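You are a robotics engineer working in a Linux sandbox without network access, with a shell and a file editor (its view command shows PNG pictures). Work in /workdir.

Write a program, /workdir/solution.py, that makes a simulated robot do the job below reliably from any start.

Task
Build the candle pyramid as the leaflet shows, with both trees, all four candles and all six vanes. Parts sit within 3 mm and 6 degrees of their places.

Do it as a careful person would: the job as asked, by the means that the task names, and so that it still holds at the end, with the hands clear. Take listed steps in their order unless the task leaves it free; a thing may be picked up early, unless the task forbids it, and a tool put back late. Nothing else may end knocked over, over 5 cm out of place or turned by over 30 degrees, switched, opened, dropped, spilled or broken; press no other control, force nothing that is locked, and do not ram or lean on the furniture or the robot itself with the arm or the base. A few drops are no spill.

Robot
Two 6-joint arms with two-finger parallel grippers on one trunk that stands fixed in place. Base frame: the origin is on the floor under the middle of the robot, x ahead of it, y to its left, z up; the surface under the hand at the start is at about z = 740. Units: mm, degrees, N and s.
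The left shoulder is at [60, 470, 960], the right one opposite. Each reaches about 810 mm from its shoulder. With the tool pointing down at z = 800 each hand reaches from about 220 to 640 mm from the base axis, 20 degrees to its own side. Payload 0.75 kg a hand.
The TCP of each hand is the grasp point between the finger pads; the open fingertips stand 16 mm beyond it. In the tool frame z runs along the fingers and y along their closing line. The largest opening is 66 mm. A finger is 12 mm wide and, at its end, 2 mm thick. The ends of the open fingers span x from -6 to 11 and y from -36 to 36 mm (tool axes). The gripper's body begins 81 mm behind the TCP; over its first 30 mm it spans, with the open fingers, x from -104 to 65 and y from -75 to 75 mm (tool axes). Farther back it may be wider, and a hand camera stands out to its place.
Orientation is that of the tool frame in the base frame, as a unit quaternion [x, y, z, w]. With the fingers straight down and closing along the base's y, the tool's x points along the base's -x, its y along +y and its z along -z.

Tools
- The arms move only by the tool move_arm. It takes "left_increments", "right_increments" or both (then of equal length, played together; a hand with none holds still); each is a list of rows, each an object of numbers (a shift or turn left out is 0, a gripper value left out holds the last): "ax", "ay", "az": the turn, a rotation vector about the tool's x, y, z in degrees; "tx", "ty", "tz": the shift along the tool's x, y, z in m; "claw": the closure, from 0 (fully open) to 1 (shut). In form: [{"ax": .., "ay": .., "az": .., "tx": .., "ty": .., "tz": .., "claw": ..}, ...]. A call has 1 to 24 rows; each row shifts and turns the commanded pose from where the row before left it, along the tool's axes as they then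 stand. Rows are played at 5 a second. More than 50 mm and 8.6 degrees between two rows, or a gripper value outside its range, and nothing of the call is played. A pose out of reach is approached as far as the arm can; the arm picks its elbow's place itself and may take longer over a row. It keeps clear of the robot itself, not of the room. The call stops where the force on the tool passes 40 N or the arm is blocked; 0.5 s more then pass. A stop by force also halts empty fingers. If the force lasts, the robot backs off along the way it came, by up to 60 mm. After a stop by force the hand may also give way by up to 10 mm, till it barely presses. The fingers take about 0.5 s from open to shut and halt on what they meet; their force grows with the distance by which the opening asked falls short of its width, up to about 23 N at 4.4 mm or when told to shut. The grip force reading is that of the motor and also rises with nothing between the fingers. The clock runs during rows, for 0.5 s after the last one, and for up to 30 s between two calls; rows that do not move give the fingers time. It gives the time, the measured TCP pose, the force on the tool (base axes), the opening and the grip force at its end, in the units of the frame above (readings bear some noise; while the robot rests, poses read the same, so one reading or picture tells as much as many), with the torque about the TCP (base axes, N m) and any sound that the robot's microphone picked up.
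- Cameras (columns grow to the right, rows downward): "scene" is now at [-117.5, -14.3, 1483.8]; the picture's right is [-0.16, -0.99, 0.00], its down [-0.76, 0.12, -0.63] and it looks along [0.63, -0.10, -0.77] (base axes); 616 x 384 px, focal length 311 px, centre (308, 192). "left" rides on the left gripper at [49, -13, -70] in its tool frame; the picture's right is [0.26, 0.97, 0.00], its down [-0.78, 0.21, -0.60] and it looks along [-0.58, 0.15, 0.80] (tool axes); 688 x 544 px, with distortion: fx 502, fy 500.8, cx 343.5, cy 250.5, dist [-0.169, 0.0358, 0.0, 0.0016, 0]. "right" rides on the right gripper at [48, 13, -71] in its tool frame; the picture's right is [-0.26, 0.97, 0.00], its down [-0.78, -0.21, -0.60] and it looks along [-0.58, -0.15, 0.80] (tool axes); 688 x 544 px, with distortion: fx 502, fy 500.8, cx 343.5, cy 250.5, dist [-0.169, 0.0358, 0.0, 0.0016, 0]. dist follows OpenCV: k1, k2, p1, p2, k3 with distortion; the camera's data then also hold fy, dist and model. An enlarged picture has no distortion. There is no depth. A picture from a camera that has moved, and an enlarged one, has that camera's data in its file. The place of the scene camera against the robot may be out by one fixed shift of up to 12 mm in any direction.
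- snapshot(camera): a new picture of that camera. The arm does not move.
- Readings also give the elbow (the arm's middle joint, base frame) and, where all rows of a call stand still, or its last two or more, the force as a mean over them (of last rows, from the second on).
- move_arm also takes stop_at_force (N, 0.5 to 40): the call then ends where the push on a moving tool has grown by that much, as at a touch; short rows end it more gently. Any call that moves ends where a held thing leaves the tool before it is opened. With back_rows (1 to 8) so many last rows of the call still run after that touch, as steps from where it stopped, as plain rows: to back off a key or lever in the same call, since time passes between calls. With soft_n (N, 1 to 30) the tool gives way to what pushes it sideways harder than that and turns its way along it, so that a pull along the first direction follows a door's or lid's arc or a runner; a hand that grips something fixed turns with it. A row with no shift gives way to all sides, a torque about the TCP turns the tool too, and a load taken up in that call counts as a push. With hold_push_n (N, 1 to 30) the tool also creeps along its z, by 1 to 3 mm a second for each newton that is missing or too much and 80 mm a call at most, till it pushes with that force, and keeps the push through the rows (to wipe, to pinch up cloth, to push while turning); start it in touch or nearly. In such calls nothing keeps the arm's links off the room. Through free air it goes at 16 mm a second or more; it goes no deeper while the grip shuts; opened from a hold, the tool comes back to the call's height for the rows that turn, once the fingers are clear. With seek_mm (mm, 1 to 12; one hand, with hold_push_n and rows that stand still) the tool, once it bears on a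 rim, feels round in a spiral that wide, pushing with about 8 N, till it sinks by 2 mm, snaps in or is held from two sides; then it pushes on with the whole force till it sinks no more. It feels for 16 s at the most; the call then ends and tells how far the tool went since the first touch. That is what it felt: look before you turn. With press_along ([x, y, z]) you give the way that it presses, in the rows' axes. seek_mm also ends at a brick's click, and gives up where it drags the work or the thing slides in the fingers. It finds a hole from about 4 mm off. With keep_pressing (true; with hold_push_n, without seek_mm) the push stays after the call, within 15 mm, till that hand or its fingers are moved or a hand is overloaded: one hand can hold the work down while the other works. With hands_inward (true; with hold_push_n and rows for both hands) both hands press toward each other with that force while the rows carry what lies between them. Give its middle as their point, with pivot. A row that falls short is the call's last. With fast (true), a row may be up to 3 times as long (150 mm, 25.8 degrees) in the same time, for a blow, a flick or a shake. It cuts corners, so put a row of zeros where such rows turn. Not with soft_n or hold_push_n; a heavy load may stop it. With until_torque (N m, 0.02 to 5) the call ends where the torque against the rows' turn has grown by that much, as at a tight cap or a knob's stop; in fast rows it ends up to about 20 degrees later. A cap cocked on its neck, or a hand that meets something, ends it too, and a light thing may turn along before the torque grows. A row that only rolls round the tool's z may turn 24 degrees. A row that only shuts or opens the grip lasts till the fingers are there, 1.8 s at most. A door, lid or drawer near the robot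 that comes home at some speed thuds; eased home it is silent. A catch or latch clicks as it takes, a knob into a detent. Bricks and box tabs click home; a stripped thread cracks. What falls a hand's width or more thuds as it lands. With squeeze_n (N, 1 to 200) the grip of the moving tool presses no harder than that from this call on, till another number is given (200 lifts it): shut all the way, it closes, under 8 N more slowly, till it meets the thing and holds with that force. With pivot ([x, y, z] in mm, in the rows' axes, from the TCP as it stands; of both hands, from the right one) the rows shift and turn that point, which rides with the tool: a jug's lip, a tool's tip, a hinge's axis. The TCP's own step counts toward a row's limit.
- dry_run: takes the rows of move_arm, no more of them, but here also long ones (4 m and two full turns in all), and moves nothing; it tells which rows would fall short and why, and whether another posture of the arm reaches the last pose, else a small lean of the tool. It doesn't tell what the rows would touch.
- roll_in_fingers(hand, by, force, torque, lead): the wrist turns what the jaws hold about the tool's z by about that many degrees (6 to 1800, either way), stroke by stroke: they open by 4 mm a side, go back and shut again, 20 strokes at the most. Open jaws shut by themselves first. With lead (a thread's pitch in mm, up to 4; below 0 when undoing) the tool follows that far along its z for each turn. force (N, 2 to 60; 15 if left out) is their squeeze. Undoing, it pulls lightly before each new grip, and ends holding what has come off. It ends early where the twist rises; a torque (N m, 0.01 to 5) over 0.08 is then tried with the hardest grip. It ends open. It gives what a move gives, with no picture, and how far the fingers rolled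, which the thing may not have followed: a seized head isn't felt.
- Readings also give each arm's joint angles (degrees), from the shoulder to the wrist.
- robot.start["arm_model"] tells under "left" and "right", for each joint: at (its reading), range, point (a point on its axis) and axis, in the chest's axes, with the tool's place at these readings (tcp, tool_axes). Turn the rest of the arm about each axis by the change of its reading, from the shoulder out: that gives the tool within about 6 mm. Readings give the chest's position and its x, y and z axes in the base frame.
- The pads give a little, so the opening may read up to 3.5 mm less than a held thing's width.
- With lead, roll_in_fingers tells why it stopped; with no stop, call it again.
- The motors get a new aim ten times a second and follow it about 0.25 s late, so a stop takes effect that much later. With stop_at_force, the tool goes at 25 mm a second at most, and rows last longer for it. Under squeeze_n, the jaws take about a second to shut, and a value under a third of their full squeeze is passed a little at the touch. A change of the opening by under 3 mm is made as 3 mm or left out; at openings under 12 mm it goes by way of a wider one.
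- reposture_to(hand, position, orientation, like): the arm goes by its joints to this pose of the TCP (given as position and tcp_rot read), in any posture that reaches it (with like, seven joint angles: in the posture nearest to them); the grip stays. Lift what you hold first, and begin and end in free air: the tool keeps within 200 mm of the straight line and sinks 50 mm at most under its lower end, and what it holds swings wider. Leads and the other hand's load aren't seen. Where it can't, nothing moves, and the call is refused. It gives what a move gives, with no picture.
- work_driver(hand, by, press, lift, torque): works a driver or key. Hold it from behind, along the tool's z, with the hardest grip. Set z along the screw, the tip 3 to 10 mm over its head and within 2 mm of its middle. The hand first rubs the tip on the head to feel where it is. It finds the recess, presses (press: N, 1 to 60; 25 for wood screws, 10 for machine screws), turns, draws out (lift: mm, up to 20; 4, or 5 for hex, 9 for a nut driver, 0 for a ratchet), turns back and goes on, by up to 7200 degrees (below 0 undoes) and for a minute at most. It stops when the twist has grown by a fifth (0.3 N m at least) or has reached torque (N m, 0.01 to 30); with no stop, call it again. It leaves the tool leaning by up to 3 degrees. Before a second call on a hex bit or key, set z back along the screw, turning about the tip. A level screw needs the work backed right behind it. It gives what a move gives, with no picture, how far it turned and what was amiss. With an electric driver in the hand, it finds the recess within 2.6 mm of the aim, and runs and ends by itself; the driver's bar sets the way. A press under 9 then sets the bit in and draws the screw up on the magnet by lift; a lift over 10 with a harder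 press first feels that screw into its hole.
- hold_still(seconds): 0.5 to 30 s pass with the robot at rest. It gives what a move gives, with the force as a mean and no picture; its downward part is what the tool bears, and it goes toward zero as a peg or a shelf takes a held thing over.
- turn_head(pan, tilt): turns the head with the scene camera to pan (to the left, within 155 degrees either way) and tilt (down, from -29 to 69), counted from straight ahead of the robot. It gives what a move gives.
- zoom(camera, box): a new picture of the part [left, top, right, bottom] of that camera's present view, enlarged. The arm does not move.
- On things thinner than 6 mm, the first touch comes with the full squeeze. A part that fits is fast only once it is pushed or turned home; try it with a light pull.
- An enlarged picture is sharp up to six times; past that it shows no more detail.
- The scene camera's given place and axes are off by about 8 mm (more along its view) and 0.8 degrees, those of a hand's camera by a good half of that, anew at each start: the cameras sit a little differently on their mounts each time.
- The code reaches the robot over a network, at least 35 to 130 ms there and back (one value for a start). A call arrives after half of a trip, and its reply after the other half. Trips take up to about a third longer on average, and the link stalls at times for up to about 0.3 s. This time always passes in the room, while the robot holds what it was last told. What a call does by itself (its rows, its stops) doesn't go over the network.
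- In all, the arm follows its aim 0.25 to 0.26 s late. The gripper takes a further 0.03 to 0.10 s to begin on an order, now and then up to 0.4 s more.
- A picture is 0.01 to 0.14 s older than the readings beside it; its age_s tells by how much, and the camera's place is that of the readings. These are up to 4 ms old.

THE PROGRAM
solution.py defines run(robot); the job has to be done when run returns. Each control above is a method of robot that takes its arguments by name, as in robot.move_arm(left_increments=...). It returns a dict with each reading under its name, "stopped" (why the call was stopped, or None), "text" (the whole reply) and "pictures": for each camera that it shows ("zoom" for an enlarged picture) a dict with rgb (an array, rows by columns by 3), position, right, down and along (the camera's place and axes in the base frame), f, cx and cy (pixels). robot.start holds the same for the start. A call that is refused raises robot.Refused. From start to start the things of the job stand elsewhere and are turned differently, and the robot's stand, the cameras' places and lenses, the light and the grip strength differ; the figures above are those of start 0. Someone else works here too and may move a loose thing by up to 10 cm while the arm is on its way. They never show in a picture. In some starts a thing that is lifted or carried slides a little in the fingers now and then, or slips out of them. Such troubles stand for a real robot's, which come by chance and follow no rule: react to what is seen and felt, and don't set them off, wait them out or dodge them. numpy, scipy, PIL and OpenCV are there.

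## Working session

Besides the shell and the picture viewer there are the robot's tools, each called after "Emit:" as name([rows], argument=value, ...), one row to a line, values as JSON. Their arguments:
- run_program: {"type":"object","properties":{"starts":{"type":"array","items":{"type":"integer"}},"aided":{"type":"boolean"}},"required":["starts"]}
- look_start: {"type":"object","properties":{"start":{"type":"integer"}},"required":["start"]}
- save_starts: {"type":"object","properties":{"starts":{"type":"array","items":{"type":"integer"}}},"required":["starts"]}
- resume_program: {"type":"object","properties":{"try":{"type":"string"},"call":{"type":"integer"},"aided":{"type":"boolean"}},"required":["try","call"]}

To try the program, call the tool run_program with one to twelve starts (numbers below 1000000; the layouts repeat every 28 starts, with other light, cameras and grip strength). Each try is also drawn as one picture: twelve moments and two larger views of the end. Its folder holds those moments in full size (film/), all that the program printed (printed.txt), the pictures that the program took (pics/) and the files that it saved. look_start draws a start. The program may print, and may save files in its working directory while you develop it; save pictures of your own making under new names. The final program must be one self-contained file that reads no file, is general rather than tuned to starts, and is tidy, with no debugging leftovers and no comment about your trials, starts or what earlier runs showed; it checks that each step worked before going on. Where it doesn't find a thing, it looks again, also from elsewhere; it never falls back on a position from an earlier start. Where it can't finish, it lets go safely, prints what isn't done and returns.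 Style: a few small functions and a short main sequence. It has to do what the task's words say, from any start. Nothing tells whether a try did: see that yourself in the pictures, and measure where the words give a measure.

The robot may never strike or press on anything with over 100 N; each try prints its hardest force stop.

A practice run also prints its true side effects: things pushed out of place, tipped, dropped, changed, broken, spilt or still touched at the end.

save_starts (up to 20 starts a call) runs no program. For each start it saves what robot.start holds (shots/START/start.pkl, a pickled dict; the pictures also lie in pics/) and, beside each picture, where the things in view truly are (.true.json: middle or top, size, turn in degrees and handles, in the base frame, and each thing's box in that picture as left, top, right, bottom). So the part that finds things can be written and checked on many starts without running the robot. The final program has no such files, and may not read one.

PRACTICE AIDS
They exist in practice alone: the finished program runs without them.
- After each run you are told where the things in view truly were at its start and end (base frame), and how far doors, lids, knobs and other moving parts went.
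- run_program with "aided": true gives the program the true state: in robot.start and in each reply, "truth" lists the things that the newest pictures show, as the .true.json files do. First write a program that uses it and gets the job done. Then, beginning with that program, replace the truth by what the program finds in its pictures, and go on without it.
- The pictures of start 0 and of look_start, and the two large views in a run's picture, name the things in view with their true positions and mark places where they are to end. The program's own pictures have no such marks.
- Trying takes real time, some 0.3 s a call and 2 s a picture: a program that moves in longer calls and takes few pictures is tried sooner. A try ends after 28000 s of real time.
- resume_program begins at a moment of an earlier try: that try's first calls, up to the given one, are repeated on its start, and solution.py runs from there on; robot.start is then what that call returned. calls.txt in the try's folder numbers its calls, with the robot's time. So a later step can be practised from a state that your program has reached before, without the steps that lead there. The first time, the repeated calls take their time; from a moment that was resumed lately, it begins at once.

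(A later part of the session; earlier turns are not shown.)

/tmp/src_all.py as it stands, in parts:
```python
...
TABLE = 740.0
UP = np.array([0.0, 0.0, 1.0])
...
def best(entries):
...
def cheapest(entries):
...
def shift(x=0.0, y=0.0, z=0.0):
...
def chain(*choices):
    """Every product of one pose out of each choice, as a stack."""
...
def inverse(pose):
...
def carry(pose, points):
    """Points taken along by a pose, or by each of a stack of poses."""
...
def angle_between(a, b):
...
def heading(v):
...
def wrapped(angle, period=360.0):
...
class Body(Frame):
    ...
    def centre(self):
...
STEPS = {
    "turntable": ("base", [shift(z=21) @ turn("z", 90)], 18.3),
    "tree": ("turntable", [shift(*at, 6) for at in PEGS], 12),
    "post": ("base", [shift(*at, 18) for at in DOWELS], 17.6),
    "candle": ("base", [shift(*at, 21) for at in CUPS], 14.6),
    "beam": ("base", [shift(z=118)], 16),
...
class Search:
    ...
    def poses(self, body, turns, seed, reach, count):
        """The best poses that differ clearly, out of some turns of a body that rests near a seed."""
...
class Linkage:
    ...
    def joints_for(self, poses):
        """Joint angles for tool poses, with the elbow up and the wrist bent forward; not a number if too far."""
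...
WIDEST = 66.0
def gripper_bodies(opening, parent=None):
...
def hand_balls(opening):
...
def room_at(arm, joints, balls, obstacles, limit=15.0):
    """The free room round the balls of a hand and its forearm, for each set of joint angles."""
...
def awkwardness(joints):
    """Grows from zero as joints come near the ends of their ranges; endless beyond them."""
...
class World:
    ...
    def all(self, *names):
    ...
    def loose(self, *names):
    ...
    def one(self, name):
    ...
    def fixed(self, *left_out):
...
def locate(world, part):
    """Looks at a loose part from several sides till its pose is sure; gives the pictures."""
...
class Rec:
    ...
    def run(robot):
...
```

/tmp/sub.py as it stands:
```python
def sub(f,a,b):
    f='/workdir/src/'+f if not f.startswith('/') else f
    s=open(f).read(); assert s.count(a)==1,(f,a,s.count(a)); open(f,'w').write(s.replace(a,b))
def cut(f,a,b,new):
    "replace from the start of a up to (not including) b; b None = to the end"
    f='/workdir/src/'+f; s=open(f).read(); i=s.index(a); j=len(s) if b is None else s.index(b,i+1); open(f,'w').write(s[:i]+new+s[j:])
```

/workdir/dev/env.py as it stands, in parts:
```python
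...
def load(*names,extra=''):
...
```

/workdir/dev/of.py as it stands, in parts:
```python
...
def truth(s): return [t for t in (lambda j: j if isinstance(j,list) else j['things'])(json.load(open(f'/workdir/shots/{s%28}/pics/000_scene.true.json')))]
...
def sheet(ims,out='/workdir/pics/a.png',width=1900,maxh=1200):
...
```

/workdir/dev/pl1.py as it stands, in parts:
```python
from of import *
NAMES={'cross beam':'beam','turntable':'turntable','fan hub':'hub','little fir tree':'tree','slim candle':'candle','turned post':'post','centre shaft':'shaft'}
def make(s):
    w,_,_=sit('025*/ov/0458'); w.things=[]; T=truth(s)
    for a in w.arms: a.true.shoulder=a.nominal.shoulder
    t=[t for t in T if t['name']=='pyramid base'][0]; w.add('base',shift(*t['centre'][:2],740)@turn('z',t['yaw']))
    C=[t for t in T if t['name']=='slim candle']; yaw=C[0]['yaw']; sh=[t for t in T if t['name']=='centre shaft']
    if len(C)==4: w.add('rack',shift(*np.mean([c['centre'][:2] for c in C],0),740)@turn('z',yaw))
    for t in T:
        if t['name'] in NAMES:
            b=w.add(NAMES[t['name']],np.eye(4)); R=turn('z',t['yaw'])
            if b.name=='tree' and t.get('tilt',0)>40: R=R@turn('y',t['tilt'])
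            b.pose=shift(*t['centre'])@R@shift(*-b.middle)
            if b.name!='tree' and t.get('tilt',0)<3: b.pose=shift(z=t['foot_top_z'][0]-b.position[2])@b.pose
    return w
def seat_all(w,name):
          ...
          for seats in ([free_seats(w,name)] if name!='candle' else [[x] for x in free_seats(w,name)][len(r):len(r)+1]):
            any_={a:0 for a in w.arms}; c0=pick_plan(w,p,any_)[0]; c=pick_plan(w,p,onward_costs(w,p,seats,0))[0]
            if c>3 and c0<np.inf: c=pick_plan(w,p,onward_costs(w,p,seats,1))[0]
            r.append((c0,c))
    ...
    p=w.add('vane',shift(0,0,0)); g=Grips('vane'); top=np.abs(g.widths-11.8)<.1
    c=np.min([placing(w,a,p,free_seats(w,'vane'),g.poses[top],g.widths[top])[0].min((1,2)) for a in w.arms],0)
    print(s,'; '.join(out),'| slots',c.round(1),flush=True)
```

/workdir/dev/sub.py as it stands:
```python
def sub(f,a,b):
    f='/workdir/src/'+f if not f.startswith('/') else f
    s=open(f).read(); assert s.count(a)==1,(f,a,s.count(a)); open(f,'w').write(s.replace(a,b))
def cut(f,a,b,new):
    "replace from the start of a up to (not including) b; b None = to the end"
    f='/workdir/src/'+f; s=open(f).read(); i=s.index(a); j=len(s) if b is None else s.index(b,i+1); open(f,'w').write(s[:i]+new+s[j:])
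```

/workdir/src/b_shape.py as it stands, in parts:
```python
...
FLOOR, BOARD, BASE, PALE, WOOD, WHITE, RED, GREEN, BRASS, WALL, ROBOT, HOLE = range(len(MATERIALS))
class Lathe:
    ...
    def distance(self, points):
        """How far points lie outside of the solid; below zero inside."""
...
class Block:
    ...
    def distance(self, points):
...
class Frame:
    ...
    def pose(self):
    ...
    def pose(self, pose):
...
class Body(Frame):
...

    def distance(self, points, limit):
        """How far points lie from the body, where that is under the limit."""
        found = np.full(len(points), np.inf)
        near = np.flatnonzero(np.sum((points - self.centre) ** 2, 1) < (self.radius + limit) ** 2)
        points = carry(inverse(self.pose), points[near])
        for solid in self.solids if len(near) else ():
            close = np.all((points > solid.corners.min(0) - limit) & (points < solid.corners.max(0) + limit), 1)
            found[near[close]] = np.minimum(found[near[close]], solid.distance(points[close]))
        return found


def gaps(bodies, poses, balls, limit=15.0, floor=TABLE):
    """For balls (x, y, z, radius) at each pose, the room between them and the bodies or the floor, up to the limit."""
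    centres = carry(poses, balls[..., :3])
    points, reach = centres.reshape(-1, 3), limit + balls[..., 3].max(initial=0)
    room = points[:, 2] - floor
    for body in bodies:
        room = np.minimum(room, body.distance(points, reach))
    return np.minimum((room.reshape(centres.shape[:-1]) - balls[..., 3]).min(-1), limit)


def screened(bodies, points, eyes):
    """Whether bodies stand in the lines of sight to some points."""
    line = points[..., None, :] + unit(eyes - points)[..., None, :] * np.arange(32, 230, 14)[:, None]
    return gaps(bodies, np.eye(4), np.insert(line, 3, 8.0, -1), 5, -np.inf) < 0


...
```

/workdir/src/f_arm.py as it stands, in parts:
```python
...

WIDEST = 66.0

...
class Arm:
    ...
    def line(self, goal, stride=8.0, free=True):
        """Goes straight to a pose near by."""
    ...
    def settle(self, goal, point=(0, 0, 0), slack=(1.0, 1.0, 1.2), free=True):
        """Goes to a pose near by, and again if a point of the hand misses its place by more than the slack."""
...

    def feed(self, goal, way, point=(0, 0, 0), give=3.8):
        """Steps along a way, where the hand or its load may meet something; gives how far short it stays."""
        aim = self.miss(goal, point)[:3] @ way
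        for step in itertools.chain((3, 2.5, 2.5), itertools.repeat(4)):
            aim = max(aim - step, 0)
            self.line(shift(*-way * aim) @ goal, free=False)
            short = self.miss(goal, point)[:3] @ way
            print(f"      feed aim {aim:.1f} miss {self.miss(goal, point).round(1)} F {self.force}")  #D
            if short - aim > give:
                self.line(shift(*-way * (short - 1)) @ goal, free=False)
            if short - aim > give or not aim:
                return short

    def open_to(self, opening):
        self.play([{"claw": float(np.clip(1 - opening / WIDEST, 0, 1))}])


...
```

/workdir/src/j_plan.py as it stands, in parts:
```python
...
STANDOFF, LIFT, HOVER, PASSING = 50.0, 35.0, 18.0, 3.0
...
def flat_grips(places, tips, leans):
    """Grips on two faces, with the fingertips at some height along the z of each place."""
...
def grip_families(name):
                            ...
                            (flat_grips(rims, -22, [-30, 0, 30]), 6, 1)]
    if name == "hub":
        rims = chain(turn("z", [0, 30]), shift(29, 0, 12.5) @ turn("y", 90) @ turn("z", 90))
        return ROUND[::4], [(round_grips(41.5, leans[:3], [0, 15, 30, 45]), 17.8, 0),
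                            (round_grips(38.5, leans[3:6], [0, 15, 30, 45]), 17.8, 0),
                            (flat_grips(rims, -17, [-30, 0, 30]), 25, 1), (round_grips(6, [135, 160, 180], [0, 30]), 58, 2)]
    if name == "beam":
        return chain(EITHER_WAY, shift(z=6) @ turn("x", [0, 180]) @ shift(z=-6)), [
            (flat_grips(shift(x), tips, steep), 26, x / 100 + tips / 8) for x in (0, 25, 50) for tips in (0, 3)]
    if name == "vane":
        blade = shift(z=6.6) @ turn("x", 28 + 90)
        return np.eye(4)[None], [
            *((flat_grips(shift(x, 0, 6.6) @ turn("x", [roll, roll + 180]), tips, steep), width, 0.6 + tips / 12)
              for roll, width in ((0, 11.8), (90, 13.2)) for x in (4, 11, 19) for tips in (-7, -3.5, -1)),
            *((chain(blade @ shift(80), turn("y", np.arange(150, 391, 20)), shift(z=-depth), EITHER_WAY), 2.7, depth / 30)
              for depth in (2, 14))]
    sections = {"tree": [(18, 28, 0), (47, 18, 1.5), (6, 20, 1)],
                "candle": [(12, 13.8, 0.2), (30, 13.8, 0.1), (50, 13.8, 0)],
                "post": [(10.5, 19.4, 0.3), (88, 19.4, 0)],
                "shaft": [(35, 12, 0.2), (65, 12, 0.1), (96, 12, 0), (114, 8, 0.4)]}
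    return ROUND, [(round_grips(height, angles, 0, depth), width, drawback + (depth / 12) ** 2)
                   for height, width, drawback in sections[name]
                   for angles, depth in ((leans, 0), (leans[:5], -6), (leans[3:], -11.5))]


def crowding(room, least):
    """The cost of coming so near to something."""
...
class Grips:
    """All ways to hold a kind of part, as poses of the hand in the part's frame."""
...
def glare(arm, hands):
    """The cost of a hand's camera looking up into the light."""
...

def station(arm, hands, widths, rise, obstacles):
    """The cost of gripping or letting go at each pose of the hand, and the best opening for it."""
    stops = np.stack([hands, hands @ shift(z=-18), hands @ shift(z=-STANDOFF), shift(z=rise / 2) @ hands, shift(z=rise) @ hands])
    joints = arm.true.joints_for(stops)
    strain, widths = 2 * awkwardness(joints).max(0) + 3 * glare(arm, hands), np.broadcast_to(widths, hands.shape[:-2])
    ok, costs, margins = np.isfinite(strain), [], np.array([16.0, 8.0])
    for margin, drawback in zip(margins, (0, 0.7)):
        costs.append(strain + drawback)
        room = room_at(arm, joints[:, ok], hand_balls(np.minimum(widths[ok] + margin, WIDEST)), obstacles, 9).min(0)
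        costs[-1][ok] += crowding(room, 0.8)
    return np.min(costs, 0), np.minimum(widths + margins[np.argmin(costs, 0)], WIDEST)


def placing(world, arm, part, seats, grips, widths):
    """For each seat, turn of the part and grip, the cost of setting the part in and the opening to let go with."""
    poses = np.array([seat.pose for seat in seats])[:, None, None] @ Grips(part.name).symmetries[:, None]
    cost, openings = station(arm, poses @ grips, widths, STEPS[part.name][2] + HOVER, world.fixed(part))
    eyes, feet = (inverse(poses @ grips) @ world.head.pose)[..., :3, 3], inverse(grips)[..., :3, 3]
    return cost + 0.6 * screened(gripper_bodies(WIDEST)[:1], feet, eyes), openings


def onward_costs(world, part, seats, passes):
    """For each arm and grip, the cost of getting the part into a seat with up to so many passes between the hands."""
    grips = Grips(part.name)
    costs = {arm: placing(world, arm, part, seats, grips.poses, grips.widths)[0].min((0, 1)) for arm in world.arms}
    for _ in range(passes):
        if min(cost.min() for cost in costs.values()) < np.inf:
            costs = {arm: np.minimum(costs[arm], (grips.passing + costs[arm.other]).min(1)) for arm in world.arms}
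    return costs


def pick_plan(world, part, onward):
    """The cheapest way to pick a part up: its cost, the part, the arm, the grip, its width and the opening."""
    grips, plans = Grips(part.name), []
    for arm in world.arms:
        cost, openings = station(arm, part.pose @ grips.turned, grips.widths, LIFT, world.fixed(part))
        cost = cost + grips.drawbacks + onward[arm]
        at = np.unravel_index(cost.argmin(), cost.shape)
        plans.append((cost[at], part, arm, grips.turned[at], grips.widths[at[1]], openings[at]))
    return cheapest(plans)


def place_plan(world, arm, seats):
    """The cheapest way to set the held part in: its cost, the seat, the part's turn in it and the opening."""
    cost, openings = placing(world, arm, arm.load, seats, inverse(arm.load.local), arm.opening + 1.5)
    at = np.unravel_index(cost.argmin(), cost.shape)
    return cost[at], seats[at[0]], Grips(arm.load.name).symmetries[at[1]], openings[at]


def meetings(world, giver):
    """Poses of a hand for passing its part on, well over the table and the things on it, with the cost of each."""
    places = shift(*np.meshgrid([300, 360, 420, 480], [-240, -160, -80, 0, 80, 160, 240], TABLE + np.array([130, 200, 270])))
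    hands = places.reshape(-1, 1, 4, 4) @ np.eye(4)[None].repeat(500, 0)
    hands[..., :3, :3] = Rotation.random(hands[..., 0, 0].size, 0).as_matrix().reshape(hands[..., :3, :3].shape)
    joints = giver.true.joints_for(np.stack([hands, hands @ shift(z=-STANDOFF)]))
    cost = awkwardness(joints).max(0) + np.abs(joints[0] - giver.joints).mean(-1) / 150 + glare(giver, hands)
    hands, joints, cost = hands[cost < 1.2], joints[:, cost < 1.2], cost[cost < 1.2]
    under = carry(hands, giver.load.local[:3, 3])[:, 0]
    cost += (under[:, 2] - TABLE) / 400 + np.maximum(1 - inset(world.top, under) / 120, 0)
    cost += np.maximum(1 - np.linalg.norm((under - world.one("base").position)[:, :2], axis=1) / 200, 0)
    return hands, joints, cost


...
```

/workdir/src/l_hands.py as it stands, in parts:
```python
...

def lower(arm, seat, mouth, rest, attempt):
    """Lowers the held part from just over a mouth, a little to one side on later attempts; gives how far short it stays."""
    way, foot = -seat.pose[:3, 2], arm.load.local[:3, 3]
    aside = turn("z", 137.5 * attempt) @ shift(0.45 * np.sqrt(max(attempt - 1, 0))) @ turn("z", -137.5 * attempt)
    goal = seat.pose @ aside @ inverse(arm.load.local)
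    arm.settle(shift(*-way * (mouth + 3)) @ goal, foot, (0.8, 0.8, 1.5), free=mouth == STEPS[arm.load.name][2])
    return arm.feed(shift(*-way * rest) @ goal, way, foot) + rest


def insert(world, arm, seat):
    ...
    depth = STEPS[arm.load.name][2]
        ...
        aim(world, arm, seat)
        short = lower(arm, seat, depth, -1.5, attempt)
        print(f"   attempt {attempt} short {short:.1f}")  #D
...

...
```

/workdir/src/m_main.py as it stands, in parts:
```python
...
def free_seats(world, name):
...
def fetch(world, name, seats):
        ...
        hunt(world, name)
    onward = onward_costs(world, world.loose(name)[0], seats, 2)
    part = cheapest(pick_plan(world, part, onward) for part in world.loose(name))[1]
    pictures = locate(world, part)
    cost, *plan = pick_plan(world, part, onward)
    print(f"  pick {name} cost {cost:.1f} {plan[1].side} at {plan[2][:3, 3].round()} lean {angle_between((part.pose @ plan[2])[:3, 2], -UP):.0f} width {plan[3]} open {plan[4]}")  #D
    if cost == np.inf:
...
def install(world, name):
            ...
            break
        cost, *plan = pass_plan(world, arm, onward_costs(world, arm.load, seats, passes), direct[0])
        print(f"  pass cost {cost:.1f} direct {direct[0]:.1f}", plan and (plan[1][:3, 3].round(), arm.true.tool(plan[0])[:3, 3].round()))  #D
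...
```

```bash
cd /workdir/dev; python - <<'E'
from sub import *
cut('f_arm.py','    def feed(','    def open_to','''    def feed(self, goal, way, point=(0, 0, 0), beyond=0.0):
        """Steps along a way to a goal, or presses a little beyond it; gives how far short of the goal it stays.

        Where the hand or its load is held up, it keeps pressing lightly and works back toward the line.
        """
        aim = short = self.miss(goal, point)[:3] @ way
        aside, stalls = np.zeros(3), 0
        for step in (3, 2.5, 2.5, *[4] * 40):
            aim, before = max(aim - step, short - GIVE, -beyond), short
            self.line(shift(*aside - way * aim) @ goal, free=False)
            miss = self.miss(goal, point)[:3]
            short = miss @ way
            print(f"      feed aim {aim:.1f} miss {self.miss(goal, point).round(1)} F {self.force}")  #D
            stalls = stalls + 1 if before - short < 0.7 and short - aim > 1.5 else 0
            aside = aside + 0.8 * (miss - way * short) if short - aim > 1.8 else aside / 2
            if stalls > 3 or (aim == -beyond and short < 1.4):
                break
        return short

''')
sub('f_arm.py','WIDEST = 66.0','WIDEST, GIVE = 66.0, 4.5')
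sub('l_hands.py','''def lower(arm, seat, mouth, rest, attempt):''','''def lower(arm, seat, attempt):''')
sub('l_hands.py','''    arm.settle(shift(*-way * (mouth + 3)) @ goal, foot, (0.8, 0.8, 1.5), free=mouth == STEPS[arm.load.name][2])
    return arm.feed(shift(*-way * rest) @ goal, way, foot) + rest''','''    arm.settle(shift(*-way * (STEPS[arm.load.name][2] + 3)) @ goal, foot, (0.8, 0.8, 1.5))
    return arm.feed(goal, way, foot, 1.5)''')
sub('l_hands.py','lower(arm, seat, depth, -1.5, attempt)','lower(arm, seat, attempt)')
E
sleep 200; sort -n /tmp/o0 /tmp/o1
```

```text
0  | slots [0. 0. 0. 0. 0. 0.]
1 candle 0.0/4.1; beam inf/inf | slots [0.  0.8 0.  0.  0.7 0.3]
2  | slots [0.3 0.7 0.1 0.  0.  0.8]
3 tree 0.9/4.0 | slots [0. 0. 0. 0. 0. 0.]
4  | slots [0. 0. 0. 0. 0. 0.]
5 candle 0.0/3.5 | slots [0.3 0.  0.9 0.  0.  2.4]
6 beam inf/inf | slots [0. 0. 0. 0. 0. 0.]
7 turntable 0.0/4.7; candle 0.0/2.5 0.0/7.4; beam 0.3/3.5 | slots [0.  0.  0.1 0.2 0.  0. ]
8 candle 0.0/3.0 | slots [0.  0.3 0.3 0.  0.  0. ]
9  | slots [0.5 0.  0.  0.  0.  0.9]
10 turntable 4.6/inf; tree 1.5/2.7; candle 0.0/4.8 | slots [0.  0.1 0.3 0.  0.  0.1]
11 candle 0.0/7.4; beam 0.2/3.5 | slots [0.  0.3 0.8 0.  0.  0.8]
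```

```bash
cd /workdir/dev; pkill -f pl1.py; python - <<'E'
from sub import *
cut('b_shape.py','def gaps(','\n\ndef screened','''def gaps(bodies, poses, balls, limit=15.0, floor=TABLE):
    """For balls (x, y, z, radius) at each pose, the room between them and the bodies or the floor, up to the limit."""
    centres = carry(poses, balls[..., :3])
    radii = np.broadcast_to(balls[..., 3], centres.shape[:-1])
    points, reach = np.ascontiguousarray(centres.reshape(-1, 3).T), limit + radii.ravel()
    room, low, high = points[2] - floor, points - reach, points + reach
    least, most = low.min(1, initial=np.inf), high.max(1, initial=-np.inf)
    for body in bodies:
        corners = carry(body.pose, body.corners)
        a, b = corners.min(0), corners.max(0)
        if np.all((least < b) & (most > a)):
            near = np.flatnonzero((low[2] < b[2]) & (low[1] < b[1]) & (high[1] > a[1]) & (low[0] < b[0]) & (high[0] > a[0]))
            room[near] = np.minimum(room[near], body.distance(points[:, near].T, reach[near]))
    return np.minimum((room.reshape(radii.shape) - radii).min(-1), limit)
''')
cut('b_shape.py','    def distance(self, points, limit):','\n\ndef gaps','''    def distance(self, points, limits):
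        """How far points lie from the body, where that is under their limits."""
        points, found = carry(inverse(self.pose), points), np.full(len(points), np.inf)
        for solid in (solid for solid in self.solids if solid.material != HOLE):
            close = np.arange(len(points))
            for k in (2, 0, 1):
                a, b = solid.corners[:, k].min(), solid.corners[:, k].max()
                close = close[np.abs(points[close, k] - (a + b) / 2) < (b - a) / 2 + limits[close]]
            found[close] = np.minimum(found[close], solid.distance(points[close]))
        return found
''')
cut('j_plan.py','def station(','\n\ndef placing','''def station(arm, hands, widths, rise, obstacles, extra=0.0):
    """The cost of gripping or letting go at each pose of the hand, and the best opening for it.

    Of the poses that differ only in their first index, the dearer ones are not checked and are given up.
    """
    stops = np.stack([hands, hands @ shift(z=-18), hands @ shift(z=-STANDOFF), shift(z=rise / 2) @ hands, shift(z=rise) @ hands])
    joints = arm.true.joints_for(stops)
    least, widths = 2 * awkwardness(joints).max(0) + 3 * glare(arm, hands) + extra, np.broadcast_to(widths, hands.shape[:-2])
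    costs, openings, ranks = np.full(least.shape, np.inf), np.zeros(least.shape), least.argsort(0).argsort(0)
    for batch in range(14):
        for margin, drawback in ((16, 0), (8, 0.7)):
            due = (ranks >= 2 ** batch - 1) & (ranks < 2 ** (batch + 1) - 1) & (least + drawback < costs.min(0) - 0.05)
            if due.any():
                opening = np.minimum(widths[due] + margin, WIDEST)
                cost = least[due] + drawback + crowding(room_at(arm, joints[:, due], hand_balls(opening), obstacles, 9).min(0), 0.8)
                openings[due], costs[due] = np.where(cost < costs[due], opening, openings[due]), np.minimum(cost, costs[due])
    return costs, openings
''')
cut('j_plan.py','def placing(','\n\ndef meetings','''def placing(world, arm, part, seats, grips, widths):
    """For each seat and turn of the part, and each grip, the cost of setting it in and the opening to let go with."""
    hands = chain([seat.pose for seat in seats], Grips(part.name).symmetries)[:, None] @ grips
    eyes, feet = (inverse(hands) @ world.head.pose)[..., :3, 3], inverse(grips)[..., :3, 3]
    hidden = screened(gripper_bodies(WIDEST)[:1], feet, eyes)
    return station(arm, hands, widths, STEPS[part.name][2] + HOVER, world.fixed(part), 0.6 * hidden)


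def onward_costs(world, part, seats):
    """For each arm and grip, the cost of getting the part into a seat: directly, then with ever more passes."""
    grips = Grips(part.name)
    costs = {arm: placing(world, arm, part, seats, grips.poses, grips.widths)[0].min(0) for arm in world.arms}
    while True:
        yield costs
        costs = {arm: np.minimum(costs[arm], (grips.passing + costs[arm.other]).min(1)) for arm in world.arms}


def pick_plan(world, parts, seats):
    """The cheapest way to pick up one of some parts: its cost, the part, the arm, the grip, its width, the opening."""
    grips, plans = Grips(parts[0].name), []
    for passes, onward in zip(range(3), onward_costs(world, parts[0], seats)):
        for part, arm in itertools.product(parts, world.arms):
            turned = grips.turned.reshape(-1, 4, 4)
            widths, extra = (np.resize(values, len(turned)) for values in (grips.widths, grips.drawbacks + onward[arm]))
            cost, openings = station(arm, part.pose @ turned, widths, LIFT, world.fixed(part), extra)
            k = cost.argmin()
            plans.append((cost[k], part, arm, turned[k], widths[k], openings[k]))
        if cheapest(plans)[0] < PASSING * (passes + 1):
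            break
    return cheapest(plans)


def place_plan(world, arm, seats):
    """The cheapest way to set the held part in: its cost, the seat, the part's turn in it and the opening."""
    cost, openings = placing(world, arm, arm.load, seats, inverse(arm.load.local), arm.opening + 1.5)
    k, turns = cost.argmin(), Grips(arm.load.name).symmetries
    return cost[k, 0], seats[k // len(turns)], turns[k % len(turns)], openings[k, 0]
''')
sub('m_main.py','''    onward = onward_costs(world, world.loose(name)[0], seats, 2)
    part = cheapest(pick_plan(world, part, onward) for part in world.loose(name))[1]
    pictures = locate(world, part)
    cost, *plan = pick_plan(world, part, onward)
''','''    part = pick_plan(world, world.loose(name), seats)[1]
    pictures = locate(world, part)
    cost, *plan = pick_plan(world, [part], seats)
''')
sub('m_main.py','onward_costs(world, arm.load, seats, passes)','next(itertools.islice(onward_costs(world, arm.load, seats), passes, None))')
sub('/workdir/dev/pl1.py','''any_={a:0 for a in w.arms}; c0=pick_plan(w,p,any_)[0]; c=pick_plan(w,p,onward_costs(w,p,seats,0))[0]
            if c>3 and c0<np.inf: c=pick_plan(w,p,onward_costs(w,p,seats,1))[0]''','''g=Grips(name); T_=g.turned.reshape(-1,4,4); c0=min(station(a,p.pose@T_,np.resize(g.widths,len(T_)),35,w.fixed(p),np.resize(g.drawbacks,len(T_)))[0].min() for a in w.arms); c=pick_plan(w,[p],seats)[0] if c0<np.inf else c0''')
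sub('/workdir/dev/pl1.py','''placing(w,a,p,free_seats(w,'vane'),g.poses[top],g.widths[top])[0].min((1,2)) for''','''[placing(w,a,p,[x],g.poses[top],g.widths[top])[0].min() for x in free_seats(w,'vane')] for''')
E
cat > pf.py <<'E'
from pl1 import *
import cProfile,pstats
w=make(0)
for n in ('turntable','tree','post'): seat_all(w,n)
def f():
    for n in STEPS:
        t=time.time(); g=Grips(n); t1=time.time(); g.passing; print(n,len(g.poses),round(t1-t,1),round(time.time()-t1,1))
    t=time.time(); print(pick_plan(w,w.all('candle'),free_seats(w,'candle'))[0],time.time()-t)
cProfile.run('f()','/tmp/prof'); pstats.Stats('/tmp/prof').sort_stats('tottime').print_stats(7)
E
python pf.py | grep -v '^$' | cut -c1-150
```

```text
turntable 174 0.0 0.5
tree 73 0.0 2.7
post 69 0.0 1.0
candle 120 0.0 8.4
beam 94 0.0 0.7
shaft 144 0.0 18.7
hub 48 0.0 0.4
vane 410 0.2 4.8
0.04421389813128334 1.3655505180358887
Sun Dec 27 04:42:54 2026    /tmp/prof
         775437 function calls (774823 primitive calls) in 38.915 seconds
   Ordered by: internal time
   List reduced from 164 to 7 due to restriction <7>
   ncalls  tottime  percall  cumtime  percall filename:lineno(function)
   102217    8.550    0.000    8.550    0.000 {method 'reduce' of 'numpy.ufunc' objects}
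     5798    7.814    0.001   15.983    0.003 /tmp/src_all.py:205(distance)
     1202    6.480    0.005   36.079    0.030 /tmp/src_all.py:276(gaps)
     3767    6.332    0.002   25.178    0.007 /tmp/src_all.py:264(distance)
     9119    3.604    0.000    3.682    0.000 /tmp/src_all.py:65(carry)
     1202    0.704    0.001    0.704    0.001 {built-in method numpy.ascontiguousarray}
```

```bash
cd /workdir/dev; export OMP_NUM_THREADS=1; python pl1.py 0 > /tmp/o0 2>&1 & python pl1.py 1 > /tmp/o1 2>&1; wait; sort -n /tmp/o0 /tmp/o1
```

```text
0  | slots [0. 0. 0. 0. 0. 0.]
1 candle 0.0/4.1; beam inf/inf | slots [0.  0.8 0.  0.  0.7 0.3]
2  | slots [0.3 0.7 0.1 0.  0.  0.8]
3 tree 0.9/4.1 | slots [0. 0. 0. 0. 0. 0.]
4  | slots [0. 0. 0. 0. 0. 0.]
5 candle 0.0/3.5 | slots [0.3 0.  0.9 0.  0.  2.4]
6 beam inf/inf | slots [0. 0. 0. 0. 0. 0.]
7 turntable 0.0/4.7; candle 0.0/2.5 0.0/7.4; beam 0.3/3.5 | slots [0.  0.  0.1 0.2 0.  0. ]
8 candle 0.0/3.0 | slots [0.  0.3 0.3 0.  0.  0. ]
9  | slots [0.5 0.  0.  0.  0.  0.9]
10 turntable 4.6/11.6; tree 1.5/2.7; candle 0.0/4.8 | slots [0.  0.1 0.3 0.  0.  0.1]
11 candle 0.0/7.4; beam 0.2/3.5 | slots [0.  0.3 0.8 0.  0.  0.8]
12 candle 0.0/3.8 | slots [0.  0.  1.6 0.3 0.1 0.9]
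13 candle 0.0/7.4; beam inf/inf | slots [0.  0.1 0.6 0.  0.  0.3]
14  | slots [0. 0. 0. 0. 0. 0.]
15 candle 0.0/7.4; beam 0.1/3.6 | slots [0. 0. 0. 0. 0. 0.]
16  | slots [0. 0. 0. 0. 0. 0.]
17 candle 0.0/7.4; beam inf/inf | slots [0.  1.1 1.1 0.  0.8 0.9]
18 candle 0.0/2.7; beam inf/inf | slots [0.  0.2 0.3 0.  0.5 0. ]
19 beam inf/inf | slots [0.6 0.5 0.3 0.6 0.3 1.6]
20 tree 2.5/2.6 | slots [0.3 0.  0.  0.  0.  0. ]
21 tree 1.3/6.5 | slots [0.  0.3 0.3 0.  0.  0. ]
22 candle 0.0/3.2; beam 3.4/4.3 | slots [0.  0.  0.2 0.3 0.9 0. ]
23 tree 7.3/9.4; candle 0.0/inf; beam inf/inf | slots [0.  1.5 0.6 0.  1.8 1. ]
24  | slots [0. 0. 0. 0. 0. 0.]
25  | slots [0.  0.3 0.3 0.  0.  0. ]
26 candle 0.0/7.4; beam inf/inf | slots [0.  0.3 0.6 0.  0.  0.6]
27 candle 0.0/6.7; beam inf/inf | slots [0. 0. 0. 0. 0. 0.]
```

```bash
cd /workdir/dev; cat > pl2.py <<'E'
from pl1 import *
ims=[]
for s in (0,1,6,8,11,13,17,18,19,22,23,26,27,10):
    w=make(s); b=w.one('beam'); t=[t for t in truth(s) if t['name']=='cross beam'][0]; r=b.centre-[60,-470,0]
    print(s,'d',np.hypot(*r[:2]).round(),'phi',round(wrapped(t['yaw']-heading(r),180)),'tilt',t.get('tilt'),t['foot_top_z'],b.centre[:2],end=' | ')
    im=np.full((400,400,3),255,np.uint8); P=lambda X:np.rint(np.c_[200-(X[:,1]-b.centre[1])*.7,200-(X[:,0]-b.centre[0]+60)*.7]).astype(np.int32)
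    for x in w.things:
        for so in x.solids:
            if so.material!=HOLE: cv2.polylines(im,[cv2.convexHull(P(carry(x.pose,so.corners)))],True,(255,0,0) if x is b else (0,0,0),1)
    cv2.circle(im,tuple(P(np.array([[60,-470.]]))[0].tolist()),int(604*.7),(0,160,0),1); cv2.putText(im,str(s),(5,25),0,.8,(0,0,255),2)
    rgb=np.array(Image.open(f'/workdir/shots/{s}/pics/000_scene.png').convert('RGB')); u,v=(np.array(t['box'][:2])+t['box'][2:])//2; u=min(u,616-60)
    im[280:,:160]=cv2.resize(rgb[max(v-30,0):max(v-30,0)+60,u-40:u+40],(160,120),interpolation=cv2.INTER_CUBIC); ims.append(im[:,:375])
sheet(ims)
E
python pl2.py
```

```text
0 d 609.0 phi 58 tilt 37 [740.0, 777.0] [ 669. -483.] | 1 d 651.0 phi 64 tilt 0 [740.0, 752.0] [ 704. -378.] | 6 d 345.0 phi 28 tilt 21 [740.0, 761.0] [ 365. -631.] | 8 d 536.0 phi -9 tilt 19 [740.0, 760.0] [ 596. -478.] | 11 d 555.0 phi 14 tilt 31 [748.0, 772.0] [ 606. -373.] | 13 d 752.0 phi 51 tilt 0 [740.0, 752.0] [625.  26.] | 17 d 669.0 phi 60 tilt 6 [744.0, 776.0] [ 681. -220.] | 18 d 706.0 phi 71 tilt 6 [740.0, 762.0] [ 765. -438.] | 19 d 635.0 phi -70 tilt 7 [740.0, 775.0] [ 673. -304.] | 22 d 668.0 phi -45 tilt 9 [740.0, 773.0] [ 726. -413.] | 23 d 671.0 phi 87 tilt 0 [740.0, 752.0] [ 730. -506.] | 26 d 692.0 phi 64 tilt 0 [740.0, 752.0] [ 673. -148.] | 27 d 647.0 phi 70 tilt 0 [740.0, 752.0] [ 634. -171.] | 10 d 587.0 phi 69 tilt 0 [758.0, 770.0] [ 608. -260.] | 
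```

View /workdir/pics/a.png

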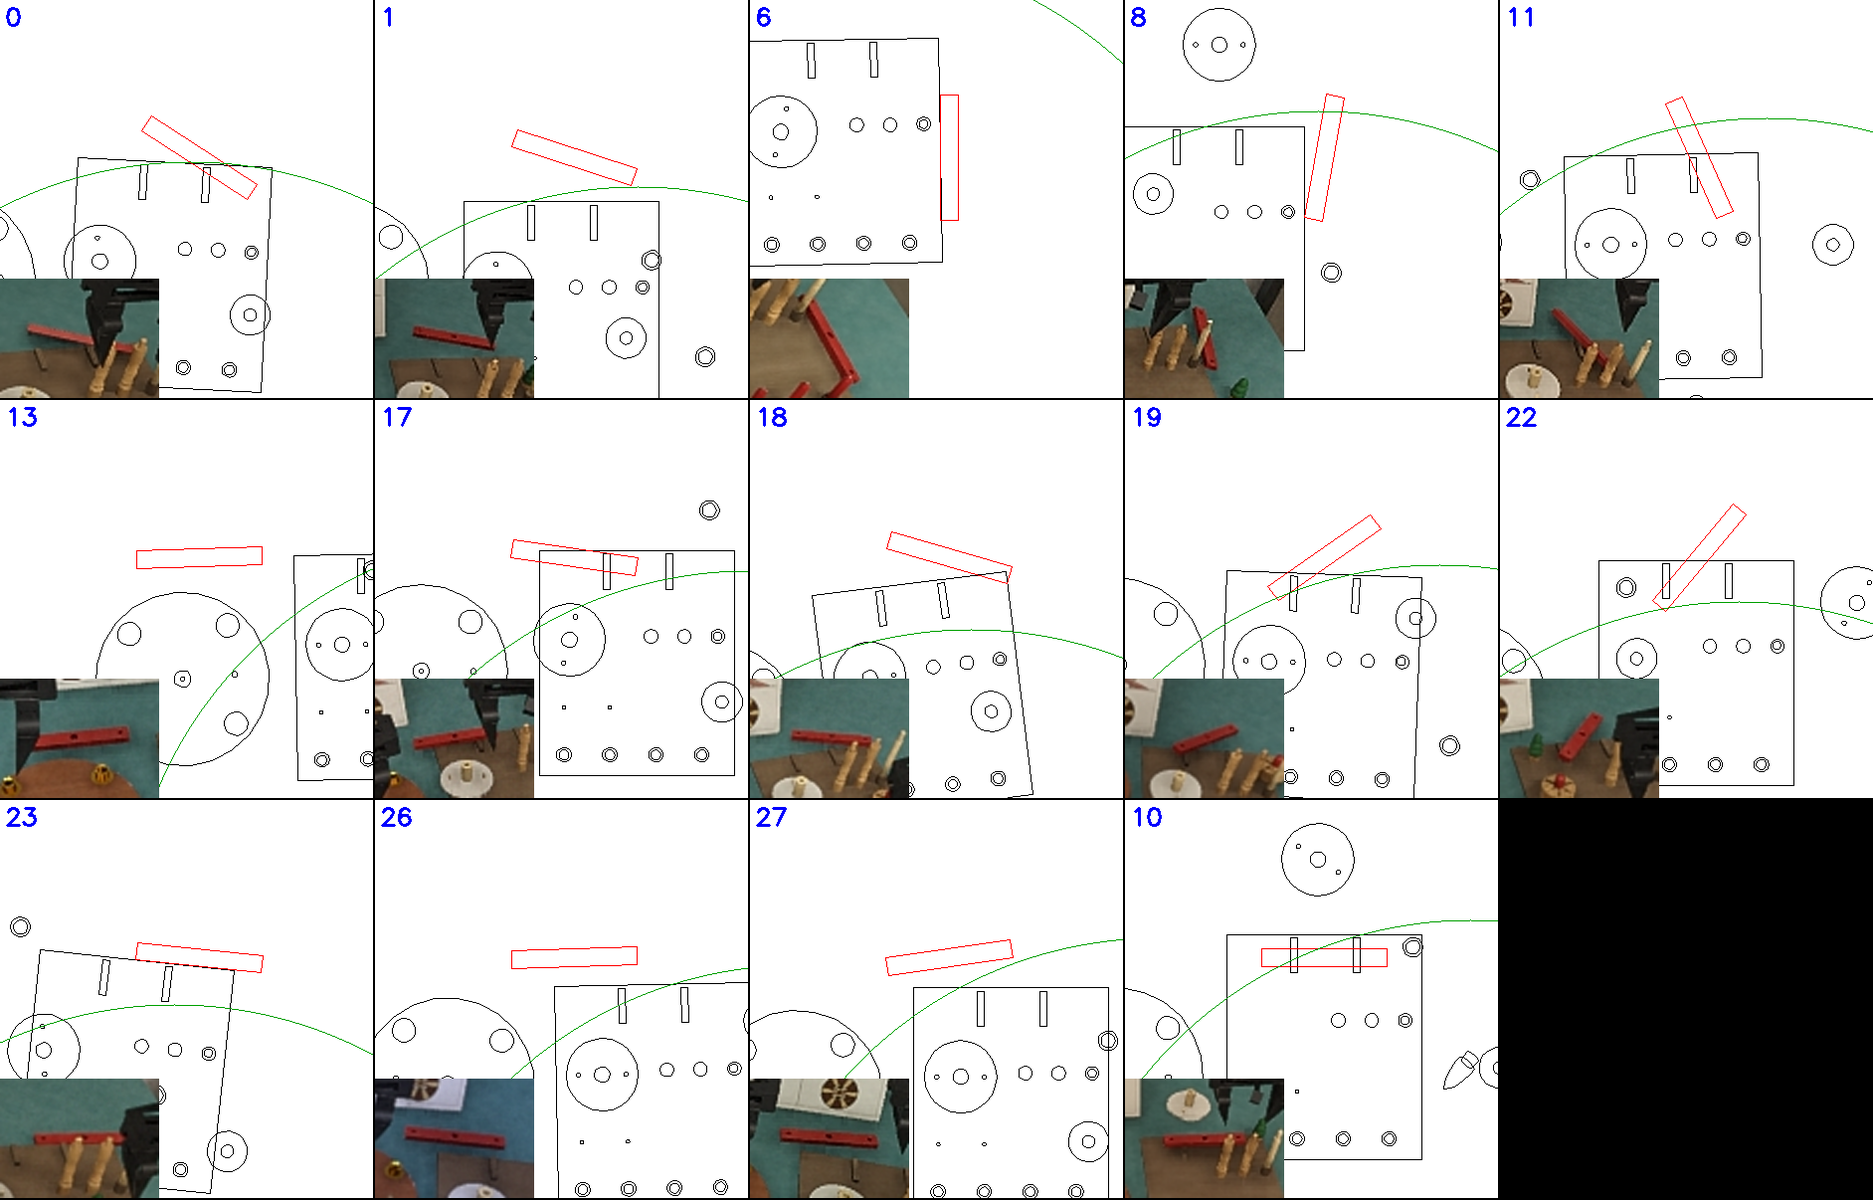

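```bash
cd /workdir/dev; python - <<'E'
from sub import *
sub('j_plan.py','''(flat_grips(shift(x), tips, steep), 26, x / 100 + tips / 8) for x in (0, 25, 50) for tips in (0, 3)]''','''(flat_grips(shift(x), tips, steep), 25.6, x / 100 + tips / 8) for x in (0, 25, 50, 74) for tips in (0, 3, 5.5)]''')
sub('j_plan.py','''"candle": [(12, 13.8, 0.2), (30, 13.8, 0.1), (50, 13.8, 0)]''','''"candle": [(10, 13.8, 0.2), (24, 13.8, 0.2), (42, 13.8, 0), (56, 13.8, 0.1)]''')
sub('j_plan.py','''    return station(arm, hands, widths, STEPS[part.name][2] + HOVER, world.fixed(part), 0.6 * hidden)''','''    leverage = np.sum(grips[..., :2, 3] ** 2, -1) / 36 ** 2
    return station(arm, hands, widths, STEPS[part.name][2] + HOVER, world.fixed(part), 0.6 * hidden + leverage)''')
E
cat > pl3.py <<'E'
from pl1 import *
def desc(g): return f"{g[:3,3].round()} lean {angle_between(g[:3,2],-UP):.0f}"
for s in [1,13,17,18,19,23,26,27,7,11,15,10][int(sys.argv[1])::2]:
    w=make(s)
    for n in ('turntable','tree','post'): seat_all(w,n)
    g=Grips('candle'); p=w.all('candle')[0]; res=[]
    for x in free_seats(w,'candle'):
        on=next(onward_costs(w,p,[x])); res.append((min(c.min() for c in on.values()),x,on))
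    c,x,on=best(res); out=f"{s} cup: "+' '.join(f"{a.side[0]} d{np.linalg.norm((x.position-a.true.shoulder[:3,3])[:2]):.0f} {on[a].min():.1f} {desc(g.poses[on[a].argmin()])};" for a in w.arms)
    r=pick_plan(w,w.all('candle'),[x]); out+=f" pick {r[0]:.1f} {r[2].side[0]} {desc(r[3])}"
    seat_all(w,'candle'); r=pick_plan(w,w.all('beam'),free_seats(w,'beam')); print(out,f"| beam {r[0]:.1f} {r[2].side[0]} {desc(r[3])}",flush=True)
E
export OMP_NUM_THREADS=1; python pl3.py 0 > /tmp/o0 2>&1 & python pl3.py 1 > /tmp/o1 2>&1; wait; sort -n /tmp/o0 /tmp/o1
```

```text
1 cup: l d689 0.0 [ 0.  0. 56.] lean 60; r d725 1.6 [-8.  0. 64.] lean 45; pick 3.7 r [ 4.  1. 60.] lean 45 | beam inf l [ 0.  0. 10.] lean 60
7 cup: l d579 0.0 [ 0.  0. 42.] lean 0; r d590 0.0 [ 0.  0. 42.] lean 15; pick 0.0 r [ 0.  0. 42.] lean 15 | beam 3.5 r [-50.   0.  15.] lean 30
10 cup: l d675 0.1 [-8.  0. 64.] lean 45; r d623 0.0 [ 0.  0. 42.] lean 30; pick 0.1 r [ 0.  0. 56.] lean 15 | beam 0.0 r [ 0.  0. 13.] lean 45
11 cup: l d705 1.2 [-8.  0. 64.] lean 45; r d659 0.0 [ 0.  0. 56.] lean 45; pick 0.8 r [ 0.  0. 56.] lean 60 | beam 3.5 r [50.  0. 16.] lean 15
13 cup: l d673 0.0 [ 0.  0. 56.] lean 45; r d653 0.0 [ 0.  0. 56.] lean 45; pick 0.8 r [ 0.  0. 56.] lean 60 | beam inf l [ 0.  0. 10.] lean 60
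15 cup: l d540 0.0 [ 0.  0. 42.] lean 0; r d566 0.0 [ 0.  0. 42.] lean 0; pick 0.0 r [ 0.  0. 42.] lean 15 | beam 3.7 r [25.  0. 16.] lean 15
17 cup: l d756 inf [ 0.  0. 10.] lean 0; r d663 0.0 [ 0.  0. 56.] lean 45; pick 0.8 r [ 0.  0. 56.] lean 60 | beam inf l [ 0.  0. 10.] lean 60
18 cup: l d727 0.6 [-10.   0.  62.] lean 60; r d688 1.1 [-4.  0. 60.] lean 45; pick 1.8 r [ 3. -1. 61.] lean 30 | beam inf l [ 0.  0. 10.] lean 60
19 cup: l d665 0.0 [ 0.  0. 42.] lean 45; r d751 inf [ 0.  0. 10.] lean 0; pick 1.6 l [-4. -4. 59.] lean 60 | beam inf l [ 0.  0. 10.] lean 60
23 cup: l d747 inf [ 0.  0. 10.] lean 0; r d756 inf [ 0.  0. 10.] lean 0; pick inf l [ 0.  0. 10.] lean 0 | beam inf l [ 0.  0. 10.] lean 60
26 cup: l d713 1.2 [-4.  0. 60.] lean 45; r d652 0.0 [ 0.  0. 42.] lean 45; pick 0.8 r [ 0.  0. 56.] lean 60 | beam inf l [ 0.  0. 10.] lean 60
27 cup: l d663 0.0 [ 0.  0. 56.] lean 45; r d637 0.0 [ 0.  0. 42.] lean 30; pick 0.1 r [ 0.  0. 56.] lean 15 | beam inf l [ 0.  0. 10.] lean 60
```

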